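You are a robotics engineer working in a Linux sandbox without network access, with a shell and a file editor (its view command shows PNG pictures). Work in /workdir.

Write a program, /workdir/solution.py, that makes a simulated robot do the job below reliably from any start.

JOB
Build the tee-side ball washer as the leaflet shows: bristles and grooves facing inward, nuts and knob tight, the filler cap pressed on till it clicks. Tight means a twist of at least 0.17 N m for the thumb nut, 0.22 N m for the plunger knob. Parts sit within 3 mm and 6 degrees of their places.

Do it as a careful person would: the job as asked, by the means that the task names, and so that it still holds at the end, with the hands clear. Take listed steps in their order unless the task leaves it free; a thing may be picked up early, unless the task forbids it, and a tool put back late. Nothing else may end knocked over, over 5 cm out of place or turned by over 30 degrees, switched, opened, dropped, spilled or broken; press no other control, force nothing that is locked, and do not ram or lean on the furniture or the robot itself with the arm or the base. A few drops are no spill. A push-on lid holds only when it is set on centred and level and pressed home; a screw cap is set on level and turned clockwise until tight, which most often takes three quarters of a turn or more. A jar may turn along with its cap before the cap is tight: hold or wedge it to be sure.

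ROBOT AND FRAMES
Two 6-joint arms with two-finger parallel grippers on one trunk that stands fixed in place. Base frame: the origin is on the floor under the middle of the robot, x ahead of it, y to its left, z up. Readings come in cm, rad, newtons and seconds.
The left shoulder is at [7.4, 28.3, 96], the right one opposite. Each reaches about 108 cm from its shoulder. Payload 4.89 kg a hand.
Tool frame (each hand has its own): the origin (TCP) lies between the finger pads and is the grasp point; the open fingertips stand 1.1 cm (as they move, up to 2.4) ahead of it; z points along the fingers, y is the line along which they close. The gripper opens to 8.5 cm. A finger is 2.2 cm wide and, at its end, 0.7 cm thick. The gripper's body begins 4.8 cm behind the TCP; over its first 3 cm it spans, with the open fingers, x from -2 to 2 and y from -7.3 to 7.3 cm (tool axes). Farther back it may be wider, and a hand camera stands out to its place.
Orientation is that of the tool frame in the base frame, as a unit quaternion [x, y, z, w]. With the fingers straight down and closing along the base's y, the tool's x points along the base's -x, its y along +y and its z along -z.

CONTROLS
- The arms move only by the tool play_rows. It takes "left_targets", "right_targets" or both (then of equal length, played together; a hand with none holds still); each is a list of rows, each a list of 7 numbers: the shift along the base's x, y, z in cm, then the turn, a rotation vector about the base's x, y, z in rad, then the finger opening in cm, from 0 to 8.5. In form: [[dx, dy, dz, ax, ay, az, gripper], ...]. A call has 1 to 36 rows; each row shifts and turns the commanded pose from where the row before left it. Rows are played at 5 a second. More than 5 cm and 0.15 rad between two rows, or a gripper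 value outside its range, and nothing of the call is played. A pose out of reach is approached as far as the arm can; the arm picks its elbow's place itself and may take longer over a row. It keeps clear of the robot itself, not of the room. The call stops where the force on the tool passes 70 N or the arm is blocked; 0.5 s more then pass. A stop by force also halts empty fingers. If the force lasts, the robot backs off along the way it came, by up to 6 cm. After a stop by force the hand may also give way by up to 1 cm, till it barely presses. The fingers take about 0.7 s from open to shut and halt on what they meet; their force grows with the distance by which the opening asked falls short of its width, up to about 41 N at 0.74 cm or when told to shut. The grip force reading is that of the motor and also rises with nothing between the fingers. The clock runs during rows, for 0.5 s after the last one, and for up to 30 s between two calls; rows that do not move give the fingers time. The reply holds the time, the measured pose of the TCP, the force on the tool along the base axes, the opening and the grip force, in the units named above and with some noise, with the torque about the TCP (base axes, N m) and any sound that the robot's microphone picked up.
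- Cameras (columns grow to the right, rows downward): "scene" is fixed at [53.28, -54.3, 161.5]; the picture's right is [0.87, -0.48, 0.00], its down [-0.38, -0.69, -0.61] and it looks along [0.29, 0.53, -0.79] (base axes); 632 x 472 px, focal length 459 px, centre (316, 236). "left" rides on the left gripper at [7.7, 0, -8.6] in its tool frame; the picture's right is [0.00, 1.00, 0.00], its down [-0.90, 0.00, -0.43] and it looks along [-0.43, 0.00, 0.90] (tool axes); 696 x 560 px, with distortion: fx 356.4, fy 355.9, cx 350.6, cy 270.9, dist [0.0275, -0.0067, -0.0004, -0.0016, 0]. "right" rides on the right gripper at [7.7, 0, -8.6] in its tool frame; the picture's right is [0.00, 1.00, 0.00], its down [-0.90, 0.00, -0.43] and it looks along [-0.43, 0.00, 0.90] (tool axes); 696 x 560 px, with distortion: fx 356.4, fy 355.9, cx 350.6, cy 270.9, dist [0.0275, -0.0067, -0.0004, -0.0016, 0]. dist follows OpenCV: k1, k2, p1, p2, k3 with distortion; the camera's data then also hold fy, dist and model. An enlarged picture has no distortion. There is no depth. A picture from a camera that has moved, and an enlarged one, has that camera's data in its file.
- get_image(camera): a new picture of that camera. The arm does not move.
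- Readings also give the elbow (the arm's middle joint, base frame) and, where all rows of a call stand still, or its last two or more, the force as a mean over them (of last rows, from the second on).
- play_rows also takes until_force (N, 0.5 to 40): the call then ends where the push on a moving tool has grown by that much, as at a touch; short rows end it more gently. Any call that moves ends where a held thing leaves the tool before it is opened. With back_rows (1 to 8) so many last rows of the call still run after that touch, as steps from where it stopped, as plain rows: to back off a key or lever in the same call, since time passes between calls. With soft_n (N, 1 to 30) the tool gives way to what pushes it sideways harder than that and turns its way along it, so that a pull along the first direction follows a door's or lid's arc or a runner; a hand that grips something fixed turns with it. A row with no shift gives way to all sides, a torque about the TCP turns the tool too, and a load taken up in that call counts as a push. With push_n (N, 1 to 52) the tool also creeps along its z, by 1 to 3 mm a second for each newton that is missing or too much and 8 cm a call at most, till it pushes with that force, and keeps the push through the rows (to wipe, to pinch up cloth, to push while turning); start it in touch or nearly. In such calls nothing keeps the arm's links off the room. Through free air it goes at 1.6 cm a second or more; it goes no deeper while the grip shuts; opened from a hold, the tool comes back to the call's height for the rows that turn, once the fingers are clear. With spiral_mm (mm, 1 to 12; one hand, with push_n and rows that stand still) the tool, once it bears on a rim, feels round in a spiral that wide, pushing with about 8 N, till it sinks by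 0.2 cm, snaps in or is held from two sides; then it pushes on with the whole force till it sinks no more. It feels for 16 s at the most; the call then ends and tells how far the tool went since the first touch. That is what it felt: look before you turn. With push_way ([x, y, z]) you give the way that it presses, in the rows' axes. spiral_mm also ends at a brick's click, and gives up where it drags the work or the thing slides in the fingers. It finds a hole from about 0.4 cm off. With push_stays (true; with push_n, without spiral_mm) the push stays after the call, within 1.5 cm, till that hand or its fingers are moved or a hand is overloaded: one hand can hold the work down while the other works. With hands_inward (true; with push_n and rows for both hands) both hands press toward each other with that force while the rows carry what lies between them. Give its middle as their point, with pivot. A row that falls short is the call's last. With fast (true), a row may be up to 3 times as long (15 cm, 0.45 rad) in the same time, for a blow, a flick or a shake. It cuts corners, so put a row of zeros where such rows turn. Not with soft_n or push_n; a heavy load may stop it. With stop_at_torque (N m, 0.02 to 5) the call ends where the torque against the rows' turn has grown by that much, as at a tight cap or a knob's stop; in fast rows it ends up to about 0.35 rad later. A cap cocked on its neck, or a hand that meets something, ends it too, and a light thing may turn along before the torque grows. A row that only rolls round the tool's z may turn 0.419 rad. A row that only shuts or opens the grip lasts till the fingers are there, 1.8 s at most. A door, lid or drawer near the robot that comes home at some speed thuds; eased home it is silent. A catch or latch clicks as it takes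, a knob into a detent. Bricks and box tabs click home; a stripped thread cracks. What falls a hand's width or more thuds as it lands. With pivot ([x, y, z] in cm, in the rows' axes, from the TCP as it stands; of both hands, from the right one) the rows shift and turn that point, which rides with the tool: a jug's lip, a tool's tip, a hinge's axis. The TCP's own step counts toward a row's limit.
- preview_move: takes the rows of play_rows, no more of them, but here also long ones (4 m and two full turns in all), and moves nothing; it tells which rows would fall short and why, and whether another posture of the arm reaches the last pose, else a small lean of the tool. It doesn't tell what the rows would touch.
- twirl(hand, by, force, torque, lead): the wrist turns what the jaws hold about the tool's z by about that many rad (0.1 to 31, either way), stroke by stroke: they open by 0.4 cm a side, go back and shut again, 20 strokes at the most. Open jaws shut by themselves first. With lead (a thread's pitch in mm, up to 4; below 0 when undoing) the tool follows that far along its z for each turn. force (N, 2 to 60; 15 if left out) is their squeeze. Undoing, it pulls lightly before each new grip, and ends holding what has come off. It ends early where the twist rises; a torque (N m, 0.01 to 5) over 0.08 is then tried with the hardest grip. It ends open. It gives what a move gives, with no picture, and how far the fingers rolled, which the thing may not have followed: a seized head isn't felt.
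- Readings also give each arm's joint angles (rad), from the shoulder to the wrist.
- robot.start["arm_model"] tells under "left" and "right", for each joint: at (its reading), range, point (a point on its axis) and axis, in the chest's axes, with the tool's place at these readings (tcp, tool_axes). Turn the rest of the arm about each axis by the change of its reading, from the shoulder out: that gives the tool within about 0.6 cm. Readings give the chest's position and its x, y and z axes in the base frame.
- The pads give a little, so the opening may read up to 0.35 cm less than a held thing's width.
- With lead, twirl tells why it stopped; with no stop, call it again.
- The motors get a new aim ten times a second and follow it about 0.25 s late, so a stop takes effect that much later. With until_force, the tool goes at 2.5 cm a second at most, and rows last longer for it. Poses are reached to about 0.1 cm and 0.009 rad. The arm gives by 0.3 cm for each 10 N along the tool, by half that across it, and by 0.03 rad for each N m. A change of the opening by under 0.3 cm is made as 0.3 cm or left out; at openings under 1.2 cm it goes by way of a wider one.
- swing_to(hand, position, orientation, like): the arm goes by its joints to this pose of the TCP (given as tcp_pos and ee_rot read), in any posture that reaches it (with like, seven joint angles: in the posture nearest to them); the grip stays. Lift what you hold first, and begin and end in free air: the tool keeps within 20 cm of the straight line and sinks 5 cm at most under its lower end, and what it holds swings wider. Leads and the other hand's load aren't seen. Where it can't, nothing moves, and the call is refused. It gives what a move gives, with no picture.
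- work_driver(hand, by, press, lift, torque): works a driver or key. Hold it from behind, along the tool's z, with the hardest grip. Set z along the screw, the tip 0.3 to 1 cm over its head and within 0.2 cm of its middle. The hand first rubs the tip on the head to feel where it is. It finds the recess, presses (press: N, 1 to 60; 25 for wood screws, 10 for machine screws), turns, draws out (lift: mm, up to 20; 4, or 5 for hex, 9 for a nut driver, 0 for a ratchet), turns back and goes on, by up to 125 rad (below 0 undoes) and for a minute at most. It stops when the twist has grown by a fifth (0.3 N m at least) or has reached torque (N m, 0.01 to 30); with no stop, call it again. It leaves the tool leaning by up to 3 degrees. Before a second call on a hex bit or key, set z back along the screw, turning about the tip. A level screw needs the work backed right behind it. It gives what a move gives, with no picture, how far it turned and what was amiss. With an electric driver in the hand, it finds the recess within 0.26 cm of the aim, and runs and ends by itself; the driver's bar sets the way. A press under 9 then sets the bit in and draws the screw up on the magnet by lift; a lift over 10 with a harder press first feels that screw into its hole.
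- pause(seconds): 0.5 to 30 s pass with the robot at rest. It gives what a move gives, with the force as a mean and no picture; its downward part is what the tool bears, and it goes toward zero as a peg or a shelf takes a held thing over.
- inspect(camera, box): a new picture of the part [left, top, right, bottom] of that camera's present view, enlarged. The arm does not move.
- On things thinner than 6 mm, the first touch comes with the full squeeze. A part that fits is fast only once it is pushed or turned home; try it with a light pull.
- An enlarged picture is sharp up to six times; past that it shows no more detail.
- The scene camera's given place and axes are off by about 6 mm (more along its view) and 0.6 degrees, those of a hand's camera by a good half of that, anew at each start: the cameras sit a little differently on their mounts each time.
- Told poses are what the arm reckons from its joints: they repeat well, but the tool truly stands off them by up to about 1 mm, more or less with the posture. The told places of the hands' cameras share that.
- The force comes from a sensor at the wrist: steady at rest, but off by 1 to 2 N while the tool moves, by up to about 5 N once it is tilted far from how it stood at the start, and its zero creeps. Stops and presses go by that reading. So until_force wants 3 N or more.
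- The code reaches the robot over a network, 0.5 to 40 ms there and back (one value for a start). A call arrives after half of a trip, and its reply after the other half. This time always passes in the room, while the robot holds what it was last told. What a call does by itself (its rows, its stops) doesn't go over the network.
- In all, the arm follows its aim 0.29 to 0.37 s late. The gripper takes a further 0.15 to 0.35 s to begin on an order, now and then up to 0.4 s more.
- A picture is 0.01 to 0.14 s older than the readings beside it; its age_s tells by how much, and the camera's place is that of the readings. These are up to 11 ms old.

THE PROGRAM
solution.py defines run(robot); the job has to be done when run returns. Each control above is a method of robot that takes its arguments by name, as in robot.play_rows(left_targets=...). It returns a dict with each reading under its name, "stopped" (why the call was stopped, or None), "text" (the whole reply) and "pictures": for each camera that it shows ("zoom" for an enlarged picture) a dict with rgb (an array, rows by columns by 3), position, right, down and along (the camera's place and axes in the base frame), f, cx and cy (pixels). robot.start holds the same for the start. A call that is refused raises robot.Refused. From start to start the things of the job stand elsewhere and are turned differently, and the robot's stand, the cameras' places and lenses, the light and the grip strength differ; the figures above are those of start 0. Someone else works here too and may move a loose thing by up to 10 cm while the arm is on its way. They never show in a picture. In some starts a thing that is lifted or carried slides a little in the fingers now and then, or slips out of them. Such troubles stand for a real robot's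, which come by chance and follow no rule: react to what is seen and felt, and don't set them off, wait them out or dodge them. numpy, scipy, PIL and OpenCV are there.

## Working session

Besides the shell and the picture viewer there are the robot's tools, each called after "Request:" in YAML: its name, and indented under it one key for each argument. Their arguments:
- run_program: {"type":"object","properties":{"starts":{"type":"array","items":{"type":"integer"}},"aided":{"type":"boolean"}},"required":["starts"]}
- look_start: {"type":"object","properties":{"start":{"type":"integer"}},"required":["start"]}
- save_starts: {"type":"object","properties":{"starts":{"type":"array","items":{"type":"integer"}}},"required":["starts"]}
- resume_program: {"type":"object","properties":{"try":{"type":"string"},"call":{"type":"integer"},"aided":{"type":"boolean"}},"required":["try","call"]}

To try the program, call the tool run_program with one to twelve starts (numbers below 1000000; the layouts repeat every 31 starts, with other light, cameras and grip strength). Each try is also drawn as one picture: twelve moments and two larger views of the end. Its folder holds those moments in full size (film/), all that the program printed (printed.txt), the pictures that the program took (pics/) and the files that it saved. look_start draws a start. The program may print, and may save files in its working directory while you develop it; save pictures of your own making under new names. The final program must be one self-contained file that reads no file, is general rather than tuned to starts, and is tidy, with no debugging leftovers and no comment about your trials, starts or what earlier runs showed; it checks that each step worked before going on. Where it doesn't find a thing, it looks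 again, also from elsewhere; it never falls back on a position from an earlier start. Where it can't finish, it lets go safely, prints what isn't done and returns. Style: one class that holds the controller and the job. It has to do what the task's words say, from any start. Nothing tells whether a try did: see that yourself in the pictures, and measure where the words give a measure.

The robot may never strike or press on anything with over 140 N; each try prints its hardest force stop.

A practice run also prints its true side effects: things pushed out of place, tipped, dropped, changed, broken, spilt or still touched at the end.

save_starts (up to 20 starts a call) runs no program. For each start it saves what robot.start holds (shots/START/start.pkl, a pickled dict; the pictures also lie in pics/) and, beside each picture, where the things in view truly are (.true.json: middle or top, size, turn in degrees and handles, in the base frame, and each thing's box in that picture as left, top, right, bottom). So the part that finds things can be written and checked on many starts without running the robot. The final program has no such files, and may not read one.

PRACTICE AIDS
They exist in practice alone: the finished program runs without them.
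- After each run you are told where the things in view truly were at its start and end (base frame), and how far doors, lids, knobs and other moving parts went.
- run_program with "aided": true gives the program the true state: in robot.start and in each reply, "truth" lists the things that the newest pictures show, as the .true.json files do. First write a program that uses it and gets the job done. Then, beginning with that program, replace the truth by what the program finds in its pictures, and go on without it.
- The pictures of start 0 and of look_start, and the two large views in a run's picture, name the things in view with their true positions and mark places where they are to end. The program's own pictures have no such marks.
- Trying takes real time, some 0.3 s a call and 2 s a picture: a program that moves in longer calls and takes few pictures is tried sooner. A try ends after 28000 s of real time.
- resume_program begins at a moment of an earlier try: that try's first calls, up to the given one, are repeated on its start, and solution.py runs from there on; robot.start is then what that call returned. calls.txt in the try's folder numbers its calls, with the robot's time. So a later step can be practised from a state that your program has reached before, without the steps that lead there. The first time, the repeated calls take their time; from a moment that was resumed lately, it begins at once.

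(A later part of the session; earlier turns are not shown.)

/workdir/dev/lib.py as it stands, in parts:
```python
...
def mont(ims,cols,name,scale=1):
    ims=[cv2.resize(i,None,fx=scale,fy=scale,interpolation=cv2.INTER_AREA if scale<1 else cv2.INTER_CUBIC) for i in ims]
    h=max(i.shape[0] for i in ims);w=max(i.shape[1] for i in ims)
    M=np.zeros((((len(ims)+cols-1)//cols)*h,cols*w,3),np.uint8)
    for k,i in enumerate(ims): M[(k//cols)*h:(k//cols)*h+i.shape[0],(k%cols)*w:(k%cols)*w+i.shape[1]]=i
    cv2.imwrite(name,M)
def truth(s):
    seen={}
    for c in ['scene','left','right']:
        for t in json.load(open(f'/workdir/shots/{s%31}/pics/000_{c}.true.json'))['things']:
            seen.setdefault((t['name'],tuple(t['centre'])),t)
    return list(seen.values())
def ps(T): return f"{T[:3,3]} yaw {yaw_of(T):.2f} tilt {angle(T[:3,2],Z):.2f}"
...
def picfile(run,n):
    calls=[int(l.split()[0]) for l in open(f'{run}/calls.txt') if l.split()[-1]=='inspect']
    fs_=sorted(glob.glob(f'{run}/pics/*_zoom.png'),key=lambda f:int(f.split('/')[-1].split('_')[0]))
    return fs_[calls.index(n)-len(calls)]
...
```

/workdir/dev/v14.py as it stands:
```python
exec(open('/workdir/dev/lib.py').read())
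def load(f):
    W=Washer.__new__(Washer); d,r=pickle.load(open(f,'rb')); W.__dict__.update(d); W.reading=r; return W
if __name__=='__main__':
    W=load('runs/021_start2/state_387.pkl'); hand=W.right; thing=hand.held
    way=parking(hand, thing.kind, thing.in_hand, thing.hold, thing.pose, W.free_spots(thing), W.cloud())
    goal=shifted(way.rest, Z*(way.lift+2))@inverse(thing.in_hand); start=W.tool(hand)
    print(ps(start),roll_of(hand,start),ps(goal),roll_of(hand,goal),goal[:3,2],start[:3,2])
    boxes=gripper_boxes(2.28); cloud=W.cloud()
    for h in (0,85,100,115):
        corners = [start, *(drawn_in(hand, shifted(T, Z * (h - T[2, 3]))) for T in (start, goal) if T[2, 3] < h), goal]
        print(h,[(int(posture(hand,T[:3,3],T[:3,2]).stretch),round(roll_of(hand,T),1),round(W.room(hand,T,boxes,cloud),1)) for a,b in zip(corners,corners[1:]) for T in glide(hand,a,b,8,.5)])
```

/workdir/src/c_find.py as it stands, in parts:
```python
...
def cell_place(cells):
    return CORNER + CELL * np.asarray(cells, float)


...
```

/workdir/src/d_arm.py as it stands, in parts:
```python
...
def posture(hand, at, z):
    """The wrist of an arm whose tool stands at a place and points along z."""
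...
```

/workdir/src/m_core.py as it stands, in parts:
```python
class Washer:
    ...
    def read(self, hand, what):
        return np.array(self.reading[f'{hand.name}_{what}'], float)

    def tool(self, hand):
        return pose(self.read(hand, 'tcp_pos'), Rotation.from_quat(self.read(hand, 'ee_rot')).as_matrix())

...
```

View /workdir/pics/m.png

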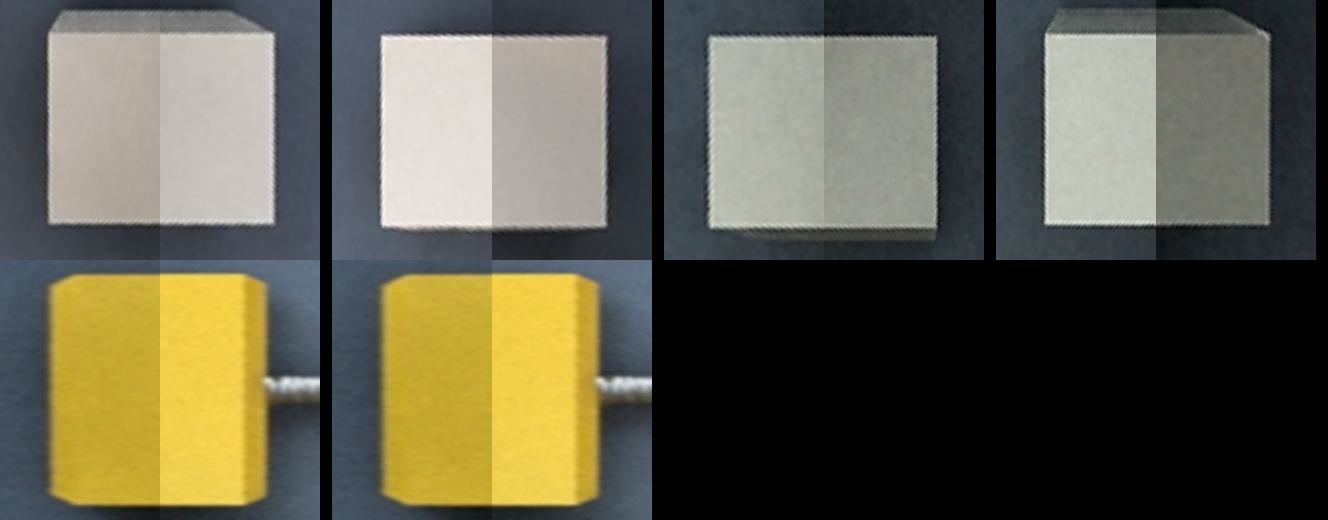

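```bash
cd /workdir && f(){ dev/L 022_start$1 $2 $3 230 | grep -v "fit \|stock\|glimps\|located\|recogn" | awk '/TOUCH/{c++; if(c>2) next} {print}' | sed 's/stopped in row//; s/; the commanded pose is now the measured one//' | head -$4; echo; }; f 14 104 140 9; f 15 115 150 9; f 18 445 480 9; f 18 578 650 8; f 19 268 292 9
```

```text
109 took strip [80.09, 19.25, 92.12] F [0.0, 1.0, -0.8] T [-0.13, 0.0, -0.01] op 0.67 gf 45.0 
110 in_hand [-0.016 -0.093 12.497] [ -0.1 0.1 -57.3] op 0.67
110 load TRUE-EST [ 0.06 0.09 -0.01] yaw -74.0 tilt 1 (est -74.0 1.1)
112 in_hand [-0.015 -0.04 12.497] [ -0.3 0. -57.3] op 0.67
112 load TRUE-EST [ 0.07 0.12 -0.01] yaw -91.0 tilt 0 (est -91.2 0.3)
115 > rows l until_force=5 [73.95, -5.46, 99.53] F [1.6, 0.1, -0.5] T [0.0, -0.26, -0.02] op 0.73 gf 44.6  7 TOUCH 
119 > rows l until_force=5 [73.68, -5.47, 98.53] F [1.6, 1.2, 0.3] T [-0.14, -0.3, -0.01] op 0.73 gf 44.5  21 TOUCH 

115 picks rail right tool [62.06 34.72 76.51] yaw -152.9 tilt 132.0 w 2.2 op 4.2 cost 10.7 then {'seat': '[69.96 4.75 87. ] yaw -78.7 tilt 180.0', 'height': 3.25, 'cost': 7.23} 2.7s
123 took rail [62.13, 34.73, 79.02] F [1.4, 3.7, 1.0] T [-0.45, 0.23, -0.29] op 2.2 gf 29.0 
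124 in_hand [ 2.146 -0.001 0.156] [-38.4 0. 42.5] op 2.2
124 load TRUE-EST [-0.12 -0.07 -0.03] yaw 99.0 tilt 90 (est -141.3 89.9)
126 in_hand [2.153 0.028 0.153] [-38.3 0.2 42.6] op 2.2
126 load TRUE-EST [-0.06 -0.03 0.14] yaw -79.0 tilt 0 (est -78.7 180.0)
129 > rows r until_force=5 [70.28, 3.03, 88.35] F [0.1, 1.6, 2.7] T [-0.39, -0.02, 0.1] op 2.2 gf 29.1  36 TOUCH 
131 > rows r until_force=5 [70.28, 3.05, 88.32] F [0.2, 1.9, 2.7] T [-0.38, -0.07, 0.05] op 2.2 gf 29.0  11 TOUCH 

452 hunt rail [69. 9.] None 28s
452 STEP rail
452 picks rail left tool [77.15 43.43 85.44] yaw -1.2 tilt 180.0 w 1.6 op 3.6 cost 3.0 then {'seat': '[69.25 9.44 75.4 ] yaw 86.8 tilt 0.0', 'height': 2.5, 'cost': 2.57} 1.4s
458 took rail [77.12, 43.38, 90.53] F [-0.6, 0.1, -0.1] T [-0.02, -0.08, 0.0] op 1.59 gf 43.9 
459 in_hand [ 0.135 -0.017 10.859] [ -0.4 -0.3 -57.3] op 1.59
459 load TRUE-EST [ 0.1 0.01 -0.07] yaw -91.0 tilt 0 (est -91.6 0.7)
461 in_hand [ 0.142 0.023 10.859] [ -0.4 -0.4 -57.3] op 1.59
461 load TRUE-EST [ 0.04 0.06 -0.06] yaw 87.0 tilt 0 (est 87.0 0.0)
464 > rows l until_force=5 [69.35, 9.57, 97.87] F [-0.6, 0.5, 1.8] T [-0.09, -0.04, 0.02] op 1.59 gf 43.4  6 TOUCH 

578 TROUBLE RuntimeError('the guide rail does not go on') @ put_on < fit_part
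597 > rows l [72.07, 56.07, 97.04] F [0.2, 0.6, -0.2] T [-0.09, 0.04, 0.02] op 0.0 gf 35.2 heard: thud |  13 (left hand): the held thing left the tool
597 TROUBLE RuntimeError(' 13 (left hand): the held thing left the tool') @ move < move < go < travel < set_down < recover
625 > rows l [54.27, 65.95, 93.43] F [-0.3, -0.4, -0.4] T [0.05, -0.02, -0.01] op 8.47 gf 0.1 the left forearm leant on something, up to 51 N | stops so far: 1 |  10 (left hand): the arm was blocked (forearm on somet
625 TROUBLE RuntimeError(' 10 (left hand): the arm was blocked (forearm on something outside)') @ move < move < go < travel < close_views < locate < hunt < recover
626 > rows l [54.25, 65.94, 93.43] F [-0.4, -0.2, -0.4] T [0.02, -0.04, -0.01] op 8.47 gf 0.1 the left forearm leant on something, up to 10 N | stops so far: 1
627 > rows r [45.92, -46.9, 107.99] F [-0.7, 1.9, 0.7] T [-0.27, -0.1, 0.01] op 8.51 gf 0.1 the left forearm leant on something, up to 10 N | stops so far: 1
628 > rows l [69.06, 44.04, 120.98] F [-0.5, 0.6, -0.2] T [-0.1, -0.07, 0.0] op 8.47 gf 0.0 the left forearm leant on something, up to 10 N | stops so far: 1

268 > rows l [69.09, 29.2, 87.58] F [-0.2, -0.4, 0.2] T [0.07, -0.02, 0.01] op 0.99 gf 36.8 stops so far: 1, the hardest at 70 N
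269 > rows l [69.09, 29.2, 91.53] F [-0.2, 0.1, -1.8] T [0.03, -0.03, -0.02] op 0.99 gf 37.1 stops so far: 1, the hardest at 70 N
270 > rows l [69.1, 29.2, 91.53] F [-0.2, -0.3, -0.8] T [0.08, -0.03, -0.03] op 1.72 gf 0.1 stops so far: 1, the hardest at 70 N
271 > rows l [69.1, 29.2, 91.53] F [-0.2, -0.1, -0.7] T [0.05, -0.03, -0.02] op 1.72 gf 0.1 stops so far: 1, the hardest at 70 N
272 > rows l [69.1, 29.2, 91.53] F [-0.4, -0.2, -0.6] T [0.07, -0.07, -0.04] op 0.76 gf 36.6 stops so far: 1, the hardest at 70 N
272 DROPPED paddle move 0 [69.1 29.2 78.6]
272 TROUBLE RuntimeError('let fall') @ move < take < fetch < put_on < fit_part
273 > rows l [69.1, 29.2, 91.53] F [-0.1, -0.1, -0.6] T [0.03, -0.04, -0.02] op 0.76 gf 37.0 stops so far: 1, the hardest at 70 N
274 > rows l until_force=20 [69.06, 29.21, 93.53] F [-0.3, 0.1, -1.5] T [0.02, -0.05, -0.01] op 0.76 gf 37.1 stops so far: 1, the hardest at 70 N
```

```bash
cd /workdir && grep -h "hardest at\|leant" runs/022_start19/log.txt | head -2 | cut -c1-400; dev/L 022_start19 228 262 200 | grep "picks\|took\|load\|gauge" | head; dev/L 022_start15 126 150 150 | grep TOUCH | cut -d' ' -f1,6-12,21- | head -5; python - <<'E'
exec(open('/workdir/dev/lib.py').read())
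ims=[cv2.imread(picfile(f'runs/022_start{s}',n)) for s,n in ((14,113),(18,462),(15,127),(18,607),(18,608),(14,566))if str(n)+' ' in ''.join(l for l in open(f'runs/022_start{s}/calls.txt') if l.split()[-1]=='inspect' and l.split()[0]==str(n))]
ims.append(cv2.imread(sorted(glob.glob('shots/18/pics/*scene.png'))[0]))
print(len(ims)); mont(ims,3,'pics/m.png',0.7)
E
```

```text
[47 99s/121]    > rows l until_force=3 [89.65, 55.96, 78.52] F [-0.6, -0.3, 0.1] T [0.05, -0.11, -0.01] op 7.92 gf 0.2 stops so far: 1, the hardest at 70 N | stopped in row 4 (left hand): the force on the tool passed its limit at 70 N (the readings are from after the stop); the commanded pose is now the measured one
[48 100s/122]    > rows l [89.66, 56.01, 78.46] F [-0.2, -0.5, -0.2] T [0.09, -0.03, -0.01] op 8.53 gf 0.1 stops so far: 1, the hardest at 70 N
230 picks rail None 6.4s
230 picks rail left tool [84.4 23.26 76.73] yaw -125.6 tilt 156.0 w 2.2 op 2.900 cost 9.5 then {'rest': '[72. 56. 74.] yaw -155.6 tilt 0.0', 'lift': 0.0, 'cost': 5.49} 3.3s
237 took rail [84.42, 23.25, 79.13] F [-0.5, -0.2, -0.9] T [0.03, -0.04, 0.03] op 2.2 gf 37.2 stops so far: 1, the hardest at 70 N
238 load TRUE-EST [-0.08 -0.1 0.01] yaw -56.0 tilt 90 (est 53.5 91.7)
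242 picks rail left tool [71.18 42.64 85.44] yaw 171.2 tilt 180.0 w 1.6 op 3.6 cost 2.9 then {'seat': '[73.12 1.48 75.4 ] yaw -50.8 tilt 0.0', 'height': 2.5, 'cost': 2.82} 1.4s
250 took rail [71.27, 42.62, 90.47] F [-0.5, 0.0, -1.1] T [0.01, -0.1, -0.01] op 1.6 gf 36.9 stops so far: 1, the hardest at 70 N
251 load TRUE-EST [-0.06 -0.01 0.02] yaw -98.0 tilt 0 (est -97.6 0.4)
253 load TRUE-EST [ 0.11 -0.01 -0.22] yaw -52.0 tilt 0 (est -51.2 0.3)
129 [70.28, 3.03, 88.35] F [0.1, 1.6, 2.7] stopped in row 36 TOUCH 
131 [70.28, 3.05, 88.32] F [0.2, 1.9, 2.7] stopped in row 11 TOUCH 
136 [70.27, 3.11, 88.34] F [-0.4, 1.0, 2.3] stopped in row 11 TOUCH 
141 [70.31, 3.09, 88.34] F [-4.9, -0.5, 3.2] stopped in row 11 TOUCH 
146 [70.21, 2.94, 88.34] F [0.6, 2.4, 2.9] stopped in row 10 TOUCH 
6
```

View /workdir/pics/m.png

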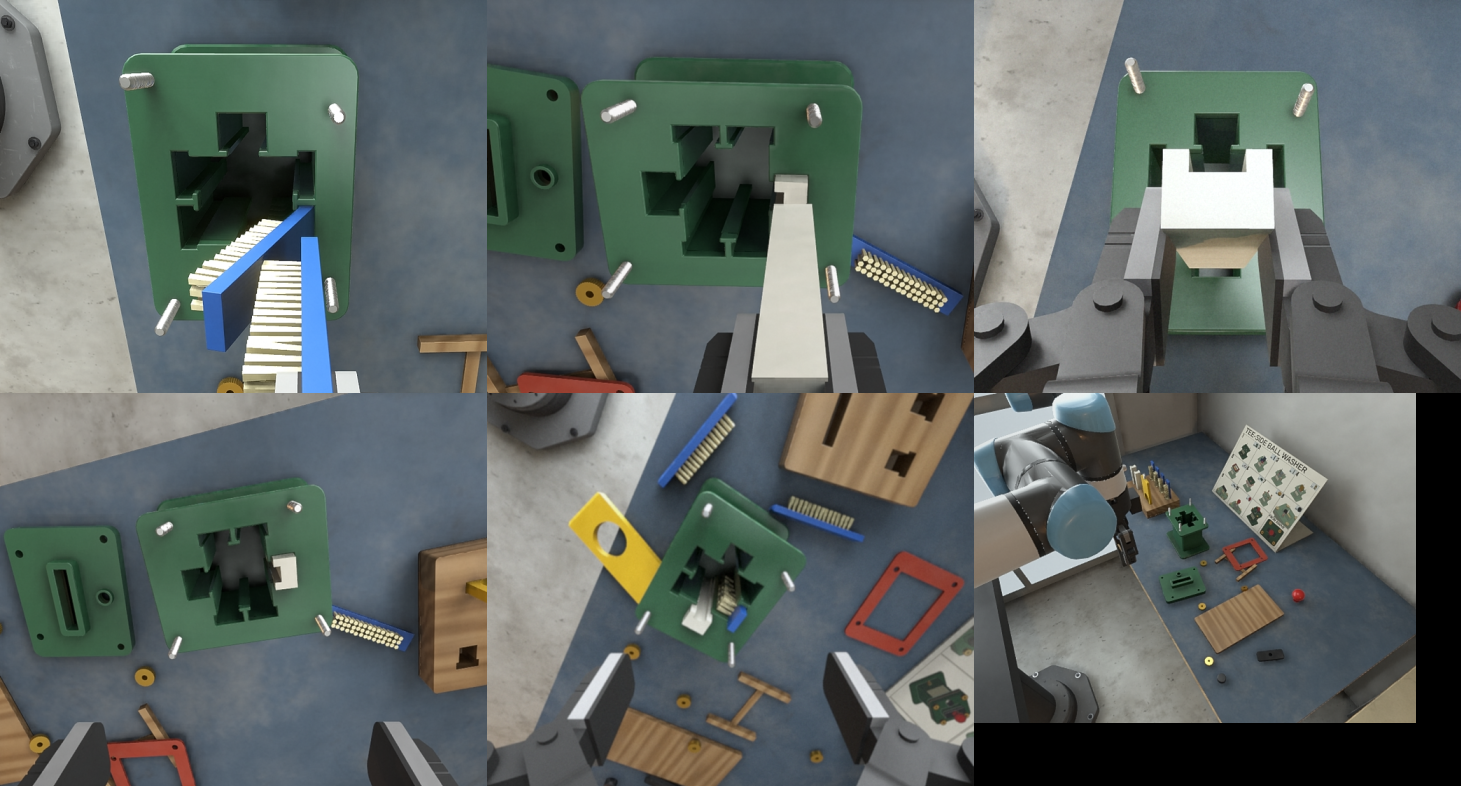

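```bash
cd /workdir && dev/L 022_start19 36 68 260 | grep -v "fit \|recogn" | sed 's/stops so far: 1, the hardest at 70 N//' | cut -c1-200 | head -9; python - <<'E'
exec(open('/workdir/dev/v14.py').read().split("if __name__")[0])
for d in sorted(glob.glob('runs/022*')):
    W=load(sorted(glob.glob(d+'/state_*.pkl'),key=lambda f:int(f.split('_')[-1][:-4]))[0]); c=cell_place(np.argwhere(W.bench.top)); print(d[14:],c.min(0).round(),c.max(0).round(),end=' | ')
ims=[cv2.imread(f'shots/{s}/pics/000_scene.png')[:260,:420] for s in range(0,31,2)][:12]
mont(ims,4,'pics/m.png',0.8)
E
```

```text
37 located cover TRUE-EST [ 0.04 0.07 -0. ] yaw 98.0 tilt 0 (est 97.4 0.0)
37 picks cover left tool [65.16 1.43 77.3 ] yaw -172.6 tilt 180.0 w 7.58 op 8.5 cost 5.4 then {'rest': '[89.6 56. 74. ] yaw 97.4 tilt 0.0', 'lift': 0.0, 'cost': 3.63} 2.2s
44 took cover [65.19, 1.48, 79.82] F [-0.1, -0.2, -2.4] T [0.06, -0.03, -0.03] op 7.6 gf 36.8 
45 in_hand [ 0.053 -0.025 3.248] [ 0. -0. -57.3] op 7.6
45 load TRUE-EST [ 0.06 0.05 -0.07] yaw 98.0 tilt 0 (est 97.7 0.2)
47 > rows l until_force=3 [89.65, 55.96, 78.52] F [-0.6, -0.3, 0.1] T [0.05, -0.11, -0.01] op 7.92 gf 0.2  | stopped in row 4 (left hand): the force on the tool passed its limit at 70 N (the readings 
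48 > rows l [89.66, 56.01, 78.46] F [-0.2, -0.5, -0.2] T [0.09, -0.03, -0.01] op 8.53 gf 0.1 
49 > rows l [89.68, 56.02, 82.44] F [-0.4, -0.4, -0.9] T [0.07, -0.07, -0.01] op 8.53 gf 0.0 
49 stand [83.252 8.438] -> [70.5 4.5] [] cost 3.6 0.0s
10 [ 58. -53.] [124.  79.] | 11 [ 58. -58.] [124.  78.] | 13 [ 58. -63.] [124.  72.] | 14 [ 58. -73.] [124.  62.] | 15 [ 58. -53.] [124.  80.] | 16 [ 58. -63.] [124.  72.] | 18 [ 58. -63.] [124.  70.] | 19 [ 58. -63.] [124.  73.] | 20 [ 58. -63.] [124.  73.] | 21 [ 58. -53.] [124.  80.] | 24 [ 58. -63.] [124.  72.] | 30 [ 58. -63.] [121.  63.] | 
```

View /workdir/pics/m.png

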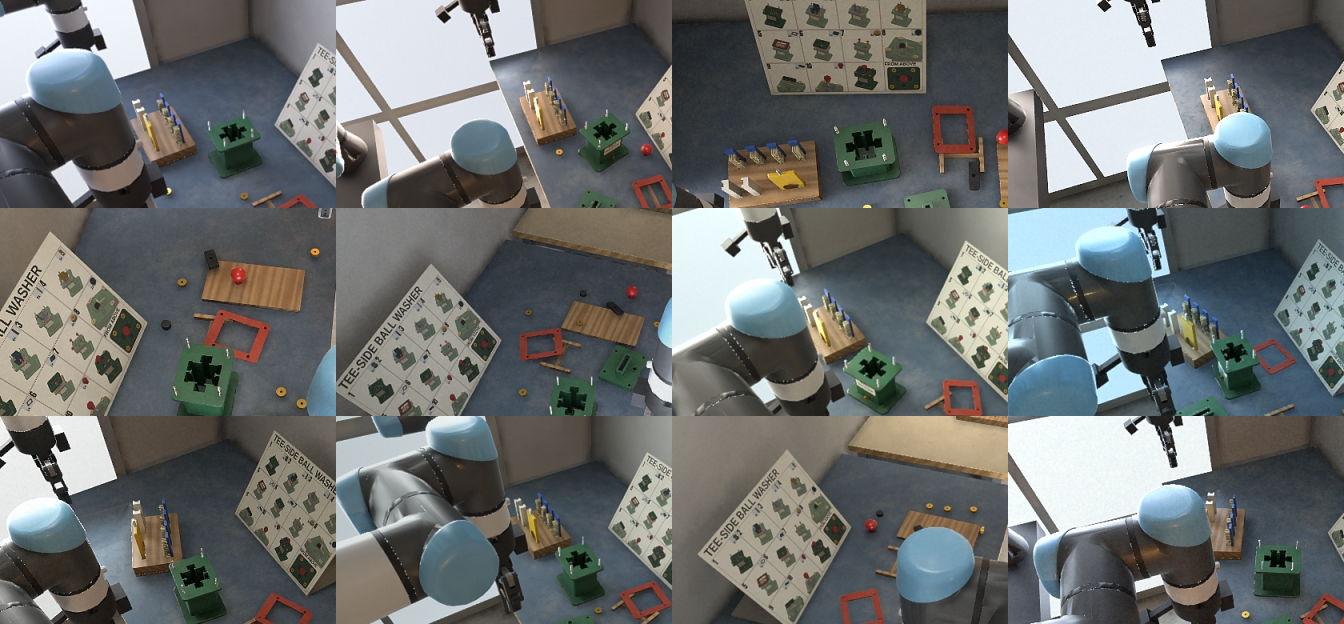

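```bash
cd /workdir && python - <<'E'
exec(open('/workdir/dev/v14.py').read().split("if __name__")[0])
for n in (625,647):
    W=load(f'runs/022_start18/state_{n}.pkl'); h=W.left; T=W.tool(h); a=posture(h,T[:3,3],T[:3,2])
    fore=h.base+a.ahead*((a.heel-h.base)@a.ahead)
    print(ps(T),T[:3,2],'base',h.base,'wrist',a.wrist,'heel',a.heel,'fore',fore,'elbow',W.read(h,'elbow'))
    print(cell_place(np.argwhere(W.bench.top)).max(0))
import re
mx={}
for s in range(31):
    V=[]
    ts=truth(s); print(s,max(t['centre'][1] for t in ts),min(t['centre'][1] for t in ts),end=' | ')
E
grep -l "leant" runs/*/log.txt; sed -n '44,48p' runs/022_start19/calls.txt | cut -c1-200; ls runs/022_start19/film | head -14; python - <<'E'
exec(open('/workdir/dev/lib.py').read())
d='runs/022_start19'
ims=[cv2.imread(picfile(d,n)) for n in (45,)]+[cv2.imread(f) for f in sorted(glob.glob(d+'/film/*'))[1:3]]
mont(ims,3,'pics/m.png',0.7)
E
```

```text
[54.27 65.95 93.43] yaw 54.03 tilt 166.94 [-0.212 -0.078 -0.974] base [ 6.037 41.988 96.01 ] wrist [ 59.405  67.83  117.004] heel [ 51.804  61.697 119.149] fore [43.389 72.125 96.01 ] elbow [ 16.52  49.59 136.49]
[121.2  69.6]
[54.22 65.89 93.41] yaw 53.68 tilt 166.72 [-0.215 -0.081 -0.973] base [ 6.037 41.988 96.01 ] wrist [ 59.426  67.84  116.963] heel [ 51.831  61.713 119.149] fore [43.417 72.142 96.01 ] elbow [ 16.49  49.51 136.49]
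[123.6  69.8]
0 48.3 -37.0 | 1 47.8 -37.8 | 2 44.7 -38.4 | 3 41.9 -46.2 | 4 51.4 -33.5 | 5 39.8 -43.9 | 6 29.5 -54.3 | 7 50.8 -34.8 | 8 24.9 -54.6 | 9 49.1 -34.9 | 10 50.1 -37.0 | 11 44.2 -41.3 | 12 42.8 -44.4 | 13 43.7 -43.8 | 14 28.7 -49.9 | 15 53.6 -33.4 | 16 41.0 -44.5 | 17 46.3 -44.0 | 18 43.4 -46.0 | 19 42.6 -30.7 | 20 41.7 -45.1 | 21 49.2 -31.6 | 22 37.3 -52.1 | 23 40.8 -45.8 | 24 42.3 -45.9 | 25 43.9 -47.5 | 26 38.4 -34.4 | 27 41.9 -48.0 | 28 50.8 -35.5 | 29 40.3 -45.2 | 30 42.4 -42.1 | runs/022_start18/log.txt
runs/022_start24/log.txt
44 90.4 s play_rows
45 90.5 s inspect
46 97.3 s play_rows
47 98.6 s play_rows
48 99.7 s play_rows
00_0s.png
01_36s.png
02_66s.png
03_112s.png
04_166s.png
05_239s.png
06_300s.png
07_429s.png
08_604s.png
09_793s.png
10_879s.png
11_1026s.png
```

View /workdir/pics/m.png

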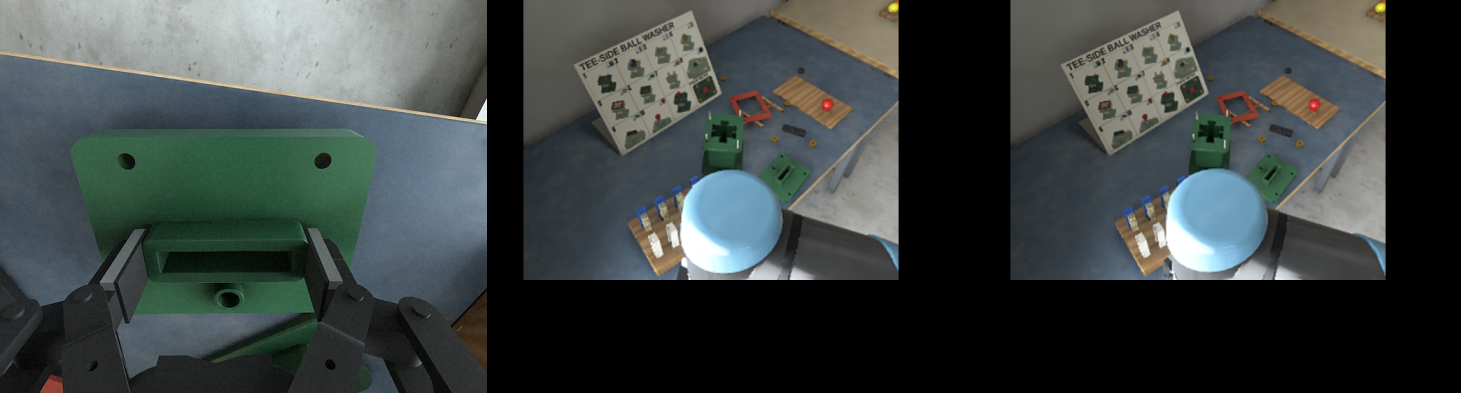

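```bash
cd /workdir; wc -l src/*.py; cat dev/build.sh; cat src/a_geometry.py
```

```text
   326 src/a_geometry.py
   161 src/b_vision.py
   327 src/c_find.py
   124 src/d_arm.py
   162 src/e_plan.py
   346 src/m_core.py
   410 src/n_job.py
    99 src/o_run.py
  1955 total
#!/bin/bash
cd /workdir; cat $(ls src/[a-y]_*.py) ${1:+dev/tail.py dev/$1} > solution.py; python -m py_compile solution.py && wc -l solution.py
"""Builds the tee-side ball washer.

Every part has a small solid model. The hand cameras find a part by its colour, a fit of the
model's edges gives its pose, and a planner picks a grasp that suits both the place where the
part lies and the place where it belongs. Lengths are in cm, poses are 4 x 4 matrices.
"""
from types import SimpleNamespace as Record

import cv2
import numpy as np
from scipy.ndimage import gaussian_filter1d, label
from scipy.spatial import ConvexHull
from scipy.spatial.transform import Rotation

X, Y, Z = np.eye(3)
BENCH = 74.0                                    # height of the bench top


# ---------------------------------------------------------------- poses

def pose(at=(0, 0, 0), turn=(0, 0, 0)):
    """A pose from a place and a rotation vector or matrix."""
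    T = np.eye(4)
    T[:3, :3] = turn if np.ndim(turn) == 2 else cv2.Rodrigues(np.array(turn, float))[0]
    T[:3, 3] = at
    return T


def level(x, y, z, degrees=0.0):
    return pose((x, y, z), Z * np.radians(degrees))


def unit(v):
    return v / (np.linalg.norm(v, axis=-1, keepdims=True) + 1e-12)


def frame(at, z, y):
    """The pose with this z axis and its y axis as near as can be to y."""
    z = unit(np.array(z, float))
    x = unit(np.cross(y, z))
    return pose(at, np.array([x, np.cross(z, x), z]).T)


def inverse(T):
    return pose(-T[:3, 3] @ T[:3, :3], T[:3, :3].T)


def apply(T, points):
    return np.asarray(points, float) @ T[:3, :3].T + T[:3, 3]


def shifted(T, by):
    return pose(T[:3, 3] + by, T[:3, :3])


def turned(T, turn, about):
    R = pose(turn=turn)[:3, :3]
    return pose(about + R @ (T[:3, 3] - about), R @ T[:3, :3])


def turn_between(A, B):
    return Rotation.from_matrix(B[:3, :3] @ A[:3, :3].T).as_rotvec()


def angle(a, b):
    return float(np.degrees(np.arccos(np.clip(unit(a) @ unit(b), -1, 1))))


def swing(a, b):
    """The shortest turn that takes direction a to direction b."""
    return unit(np.cross(a, b)) * np.radians(angle(a, b))


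def yaw_of(T):
    return float(np.degrees(np.arctan2(T[1, 0], T[0, 0])))


# ---------------------------------------------------------------- solid models

def oblong(hx, hy, r=0.0, at=(0, 0)):
    """A rectangle with round corners, counter-clockwise."""
    points = []
    for k, (sx, sy) in enumerate(((1, 1), (-1, 1), (-1, -1), (1, -1))):
        for a in (k + np.linspace(0, 1, 6 if r else 1)) * np.pi / 2:
            points.append((sx * (hx - r) + r * np.cos(a), sy * (hy - r) + r * np.sin(a)))
    return np.array(points) + at


def circle(r, at=(0, 0), sides=24):
    a = np.arange(sides) * 2 * np.pi / sides
    return np.c_[np.cos(a), np.sin(a)] * r * (1 + 3.3 / sides ** 2) + at


def ring(outline, z):
    return np.c_[outline, np.full(len(outline), z)]


def edge_samples(a, b, normal_1, normal_2, step):
    """Points along the edges a-b, each with its direction and the normals of both faces."""
    rows = [np.zeros((0, 4, 3))]
    for p, q, m, n in zip(a, b, np.broadcast_to(normal_1, a.shape), np.broadcast_to(normal_2, a.shape)):
        count = int(np.clip(round(np.linalg.norm(q - p) / step), 1, 14))
        rows.append([[p + (q - p) * (i + 0.5) / count, unit(q - p), m, n] for i in range(count)])
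    return np.concatenate(rows)


def convex(corners):
    hull = ConvexHull(corners)
    middle = corners.mean(0)
    return Record(corners=corners[hull.vertices], planes=np.unique(hull.equations.round(6), axis=0),
                  middle=middle, radius=np.linalg.norm(corners - middle, axis=1).max())


def skin(solid, step=0.4):
    """Points on the surface of a convex solid."""
    low, high = solid.corners.min(0), solid.corners.max(0)
    axes = [np.linspace(a, b, int((b - a) / step) + 2) for a, b in zip(low, high)]
    grid = np.stack(np.meshgrid(*axes), -1).reshape(-1, 3)
    depth = grid @ solid.planes[:, :3].T + solid.planes[:, 3]
    outside, nearest = depth.max(1), solid.planes[depth.argmax(1), :3]
    near = (outside > -0.5 * step) & (outside < 0.6 * step)
    return (grid - outside[:, None] * nearest)[near]


def loft(rings, step, ends=(True, True), colour=None, solid=True):
    """A body through rings that rise one above the other."""
    rings = np.array(rings, float)
    onward = np.roll(rings, -1, 1)
    walls = unit(np.cross(onward[:-1] - rings[:-1], rings[1:] - rings[:-1]))
    faces = [-Z, *walls, Z]
    edges = [edge_samples(rings[i], onward[i], faces[i], faces[i + 1], step)
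             for i in range(0 if ends[0] else 1, len(rings) - (0 if ends[1] else 1))]
    edges += [edge_samples(rings[i], rings[i + 1], np.roll(wall, 1, 0), wall, step)
              for i, wall in enumerate(walls)]
    solids = [convex(rings.reshape(-1, 3))] if solid else []
    for each in solids:
        each.colour = colour
    return Record(edges=np.concatenate(edges), solids=solids)


def prism(outline, z0, z1, step, **options):
    return loft([ring(outline, z0), ring(outline, z1)], step, **options)


def lathe(profile, step, at=(0, 0), sides=24, **options):
    return loft([ring(circle(r, at, sides), z) for r, z in profile], step, **options)


def filler(outline, z0, z1, colour=None):
    """A solid without edges of its own."""
    return Record(edges=np.zeros((0, 4, 3)), solids=prism(outline, z0, z1, 9, colour=colour).solids)


def mouth(outline, z, facing, step):
    """The rim of a hole in a face that looks up (facing 1) or down (-1)."""
    a = ring(outline, z)
    b = np.roll(a, -1, 0)
    return Record(edges=edge_samples(a, b, facing * Z, unit(np.cross(Z, b - a)), step), solids=[])


def moved(piece, T):
    edges = piece.edges @ T[:3, :3].T
    edges[:, 0] += T[:3, 3]
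    solids = [convex(apply(T, solid.corners)) for solid in piece.solids]
    for new, old in zip(solids, piece.solids):
        new.colour = old.colour
    return Record(edges=edges, solids=solids)


def model(*pieces):
    solids = [solid for piece in pieces for solid in piece.solids]
    corners = np.concatenate([solid.corners for solid in solids])
    low, high = corners.min(0), corners.max(0)
    cloud = np.concatenate([skin(solid) for solid in solids])
    return Record(edges=np.concatenate([piece.edges for piece in pieces]), solids=solids, corners=corners,
                  middle=(low + high) / 2, half=(high - low) / 2, cloud=cloud,
                  radius=np.linalg.norm(corners - (low + high) / 2, axis=1).max())


def mirrored(quarter):
    """A whole outline from its part in the first quadrant."""
    quarter = np.array(quarter, float)
    half = np.r_[quarter, quarter[::-1] * (-1, 1)]
    return np.r_[half, -half]


FLOOR, FLANGE, STUD_TOP = 1.4, 11.8, 15.1       # heights in the tub
STUDS = ((4.42, 4.37), (-4.42, 4.37), (-5.72, -4.26), (5.72, -4.26))
NECK = (0.0, -3.57)
PLATE = oblong(6.8, 5.45, 1.0)
CAVITY = mirrored([(4.28, 1.18), (2.54, 1.18), (2.54, 0.78), (2.27, 0.78), (2.27, 2.72), (2.53, 2.72),
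                   (2.53, 3.54), (0.19, 3.54), (0.19, 2.72), (0.44, 2.72), (0.44, 2.42)])
RAIL = np.array([(0.8, 1.1), (-0.8, 1.1), (-0.8, 0.575), (-0.3, 0.575), (-0.3, -0.575), (-0.8, -0.575),
                 (-0.8, -1.1), (0.8, -1.1)])
KNOB_HEAD = [(1.1, 1.5), (1.7, 1.9), (1.95, 2.6), (1.8, 3.4), (1.2, 4.0), (0.1, 4.1)]

MODELS = {
    'tub': model(
        prism(oblong(7.5, 6.0, 1.0), 0, 1.0, 0.8, colour='green'),
        filler(oblong(4.9, 4.05, 0.8), 1.0, 11.0, 'green'),
        prism(PLATE, 11.0, FLANGE, 0.4, colour='green'),
        mouth(CAVITY, FLANGE, 1, 0.4),
        *[lathe([(0.3, FLANGE), (0.3, 15.0), (0.22, STUD_TOP)], 0.25, at, 12, ends=(False, True))
          for at in STUDS]),
    'block': model(prism(oblong(11.0, 7.5, 0.5), 0, 4.0, 0.6, colour='wood')),
    'strip': model(
        prism(oblong(1.1, 0.35), 0, 11.6, 0.1, colour='blue'),
        filler(oblong(0.75, 0.75, at=(0, -1.1)), 0.3, 9.6)),
    'rail': model(
        prism(RAIL, 0, 11.6, 0.15, solid=False),
        filler(oblong(0.55, 1.1, at=(0.25, 0)), 0, 11.6, 'white'),
        *[filler(oblong(0.25, 0.2625, at=(-0.55, y)), 0, 11.6, 'white') for y in (-0.8375, 0.8375)]),
    'paddle': model(
        loft([ring(oblong(3.0, 0.5), 0), ring(oblong(3.0, 0.5), 13.7), ring(oblong(2.8, 0.3), 14.1)], 0.15,
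             colour='gold'),
        *[moved(mouth(circle(2.2, (0, 4.8)), 0.5 * side, side, 0.5), pose(turn=X * np.pi / 2))
          for side in (1, -1)],
        lathe([(0.4, 14.1), (0.4, 16.2), (0.3, 16.3)], 0.25, sides=12, ends=(False, True))),
    'gasket': model(
        prism(PLATE, 0, 0.4, 0.4, solid=False),
        *[mouth(oblong(4.46, 3.67), z, facing, 0.4) for z, facing in ((0, -1), (0.4, 1))],
        *[mouth(circle(0.38, at, 16), z, facing, 0.4) for at in STUDS for z, facing in ((0, -1), (0.4, 1))],
        *[filler(oblong(1.17, 5.45, 1.0, (x, 0)), 0, 0.4, 'red') for x in (-5.63, 5.63)],
        *[filler(oblong(5.8, 0.895, at=(0, y)), 0, 0.4, 'red') for y in (-4.565, 4.565)]),
    'cover': model(
        prism(PLATE, 0, 1.6, 0.4, colour='green'),
        prism(oblong(3.79, 1.3, 0.4), 1.6, 3.2, 0.4, ends=(False, True), colour='green'),
        mouth(oblong(3.15, 0.62), 3.2, 1, 0.4),
        lathe([(0.8, 1.6), (0.8, 2.29)], 0.4, NECK, ends=(False, True), colour='green'),
        mouth(circle(0.59, NECK), 2.29, 1, 0.4),
        *[mouth(circle(0.37, at), 1.6, 1, 0.4) for at in STUDS]),
    'nut': model(
        lathe([(0.7, 0), (0.7, 0.2)], 0.2, sides=32, ends=(True, False), colour='gold'),
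        lathe([(1.14, 0.2), (1.14, 1.08)], 0.15, sides=40, colour='gold'),
        mouth(circle(0.34), 1.08, 1, 0.2), mouth(circle(0.34), 0, -1, 0.2)),
    'cap': model(
        lathe([(1.175, 0), (1.175, 1.13), (1.13, 1.25), (1.0, 1.3)], 0.2, sides=40, colour='black'),
        mouth(circle(0.82), 0, -1, 0.2)),
    'bumper': model(
        loft([ring(oblong(3.8 - c, 1.4 - c, 0.6 - c), z) for c, z in ((0.08, 0), (0, 0.08), (0, 0.82), (0.08, 0.9))],
             0.25, colour='black')),
    'knob': model(
        lathe([(1.1, 0), (1.1, 1.5)], 0.2, sides=32, ends=(True, False), colour='red'),
        lathe(KNOB_HEAD, 0.25, sides=40, ends=(False, False), colour='red'),
        mouth(circle(0.44), 0, -1, 0.2)),
}
RACKED = ([('strip', level(x, 4.25, 0.6)) for x in (7.5, 2.5, -2.5, -7.5)]
          + [('rail', level(x, -4.0, 0.6)) for x in (-4.05, -8.55)] + [('paddle', level(5.0, -4.0, 0.6))])
MODELS['rack'] = model(MODELS['block'], *[moved(MODELS[kind], T) for kind, T in RACKED])


# ---------------------------------------------------------------- the parts and their places

def tipped(*degrees, axes=(X,)):
    return [pose(turn=axis * np.radians(d)) for d in degrees for axis in axes]


def lying(*rolls):
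    return [pose(turn=X * np.pi / 2) @ level(0, 0, 0, roll) for roll in rolls]


def grip(at, across, width, depth, cost=0.0):
    """The pads close along across on the point at, their tips up to depth beyond it."""
    return Record(at=np.array(at, float), across=across, width=width, depth=depth, cost=cost)


def part(name, colour, seen_at, rests=tipped(0), leans=(), twins=(), alike=(), round=False, grips=(),
         entry=0.0, bite=0.7, drop=0.0, lean=0.0, base=None, pitch=0.0, torque=0.0, presses=((0, 0),)):
    """What the job knows of a kind of thing.

    seen_at: the height of its top as it lies; rests: the attitudes in which it can lie; leans: further tips
    when it leans on something; twins: half turns that keep its outline but not its details; alike: half
    turns that change nothing; entry: the height in the tub at which it meets its slot or stud; bite: how far
    below that it is surely on; drop: how far above its seat it may be let go; lean: by how many degrees the
    tool may lean as it puts the part in; base: the part that carries its seat; pitch and torque: of its
    thread; presses: where a fingertip may press it home.
    """
    return Record(name=name, colour=colour, seen_at=seen_at, rests=rests, leans=leans, round=round, grips=grips,
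                  twins=[0 * Z, *(np.pi * axis for axis in twins)], alike=[np.pi * axis for axis in alike],
                  entry=entry, bite=bite, drop=drop, lean=lean, base=base, pitch=pitch, torque=torque,
                  presses=presses)


ASLANT = tipped(-30, -15, 15, 30)
PARTS = {
    'tub': part('tub', 'green', FLANGE, twins=[Z]),
    'rack': part('brush block', 'blue', 11.5),
    'block': part('brush block', 'wood', 4.0, twins=[Z]),
    'strip': part('brush strip', 'blue', 0.8, lying(180, 0, 76, -76) + tipped(0), ASLANT, entry=FLANGE, drop=6.0,
                  lean=55, grips=[grip((0, 0, 10.7), Y, 0.7, 0.9), grip((0, 0, 10.2), X, 2.2, 0.8, 1.0),
                                  grip((0, 0, 6.5), X, 2.2, 0.8, 3.0), grip((0, 0, 2.0), X, 2.2, 0.8, 6.0),
                                  grip((0, -0.75, 6.5), Y, 2.2, 0.8, 6.0)]),
    'rail': part('guide rail', 'white', 1.4, lying(0, 90) + tipped(0), ASLANT, [Z], [X], entry=FLANGE, drop=6.0,
                 lean=55, grips=[grip((0, 0, z), across, width, 0.8, cost)
                                 for z, cost in ((9.2, 0), (2.4, 0), (10.8, 2.5), (0.8, 2.5), (5.8, 4))
                                 for across, width in ((X, 1.6), (Y, 2.2))]),
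    'paddle': part('paddle', 'gold', 0.8, lying(0, 90) + tipped(0), ASLANT, [Y], [Z], entry=FLOOR + 11.6, drop=4.0,
                   lean=55, grips=[grip((0, 0, z), across, width, 1.0, cost + (width > 1))
                                   for z, cost in ((11.5, 0), (12.9, 1.5), (8.2, 4), (1.3, 6))
                                   for across, width in ((Y, 1.0), (X, 6.0))]),
    'gasket': part('gasket', 'red', 0.8, leans=tipped(-8, 8, axes=(X, Y)), twins=[Z], alike=[Y], entry=STUD_TOP,
                   drop=2.0, lean=45, presses=((0, 4.5), (0, -4.5), (5.6, 0), (-5.6, 0)),
                   grips=[grip((aside, side * 4.565, 0.2), Y, 1.79, 0.2, abs(aside) / 2)
                          for side in (1, -1) for aside in (0, -2.2, 2.2)]
                   + [grip((side * 5.64, aside, 0.2), X, 2.36, 0.2, 0.5 + abs(aside) / 2)
                      for side in (1, -1) for aside in (0, -1.8, 1.8)]),
    'cover': part('cover', 'green', 1.6, leans=tipped(-10, 10, axes=(X, Y)), twins=[Z], entry=STUD_TOP + 0.2,
                  lean=25, presses=((0, 3.7), (-2.9, -3.7), (2.9, -3.7), (5.6, 0), (-5.6, 0)),
                  grips=[grip((0, 0, 2.5), Y, 2.6, 0.65), grip((0, 0, 2.5), X, 7.58, 0.65, 1.5)]),
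    'nut': part('thumb nut', 'gold', 1.2, tipped(0, 90), tipped(15, 30, 60), [X], round=True, entry=STUD_TOP,
                bite=0.45, lean=8, pitch=0.1, torque=0.26, grips=[grip((0, 0, 0.64), Y, 2.28, 0.38)]),
    'cap': part('filler cap', 'black', 1.3, tipped(0, 90), tipped(15, 30, 60), [X], round=True, entry=14.5,
                bite=0.28, lean=8, base='cover', grips=[grip((0, 0, 0.75), Y, 2.4, 0.45)]),
    'bumper': part('bumper', 'black', 1.1, tipped(0, 90), tipped(-36, -18, 18, 36) + tipped(-14, 14, axes=(Y,)),
                   alike=[X, Y, Z], entry=FLOOR + 16.3, lean=12, base='paddle', presses=((2.0, 0), (-2.0, 0)),
                   grips=[grip((x, 0, 0.45), Y, 2.8, 0.33, abs(x)) for x in (0, -1.2, 1.2, -2.4, 2.4)]
                   + [grip((0, 0, 0.45), X, 7.6, 0.33, 2.0)]),
    'knob': part('knob', 'red', 2.8, tipped(0, 74, 180), tipped(-25, 25), round=True, entry=FLOOR + 16.3,
                 bite=0.5, lean=8, base='paddle', pitch=0.125, torque=0.3, grips=[grip((0, 0, 2.7), Y, 3.88, 1.1)]),
}
STEPS = ([('strip', level(x, y, FLOOR, 0 if y > 0 else 180)) for y in (3.13, -3.13) for x in (1.36, -1.36)]
         + [('rail', level(3.42, 0, FLOOR)), ('rail', level(-3.42, 0, FLOOR, 180)), ('paddle', level(0, 0, FLOOR)),
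            ('gasket', level(0, 0, FLANGE)), ('cover', level(0, 0, FLANGE + 0.4))]
         + [('nut', level(*STUDS[k], FLANGE + 2.0)) for k in (0, 2, 1, 3)]
         + [('cap', level(*NECK, FLANGE + 2.0)), ('bumper', level(0, 0, FLOOR + 14.1)),
            ('knob', level(0, 0, FLOOR + 15.0))])
```

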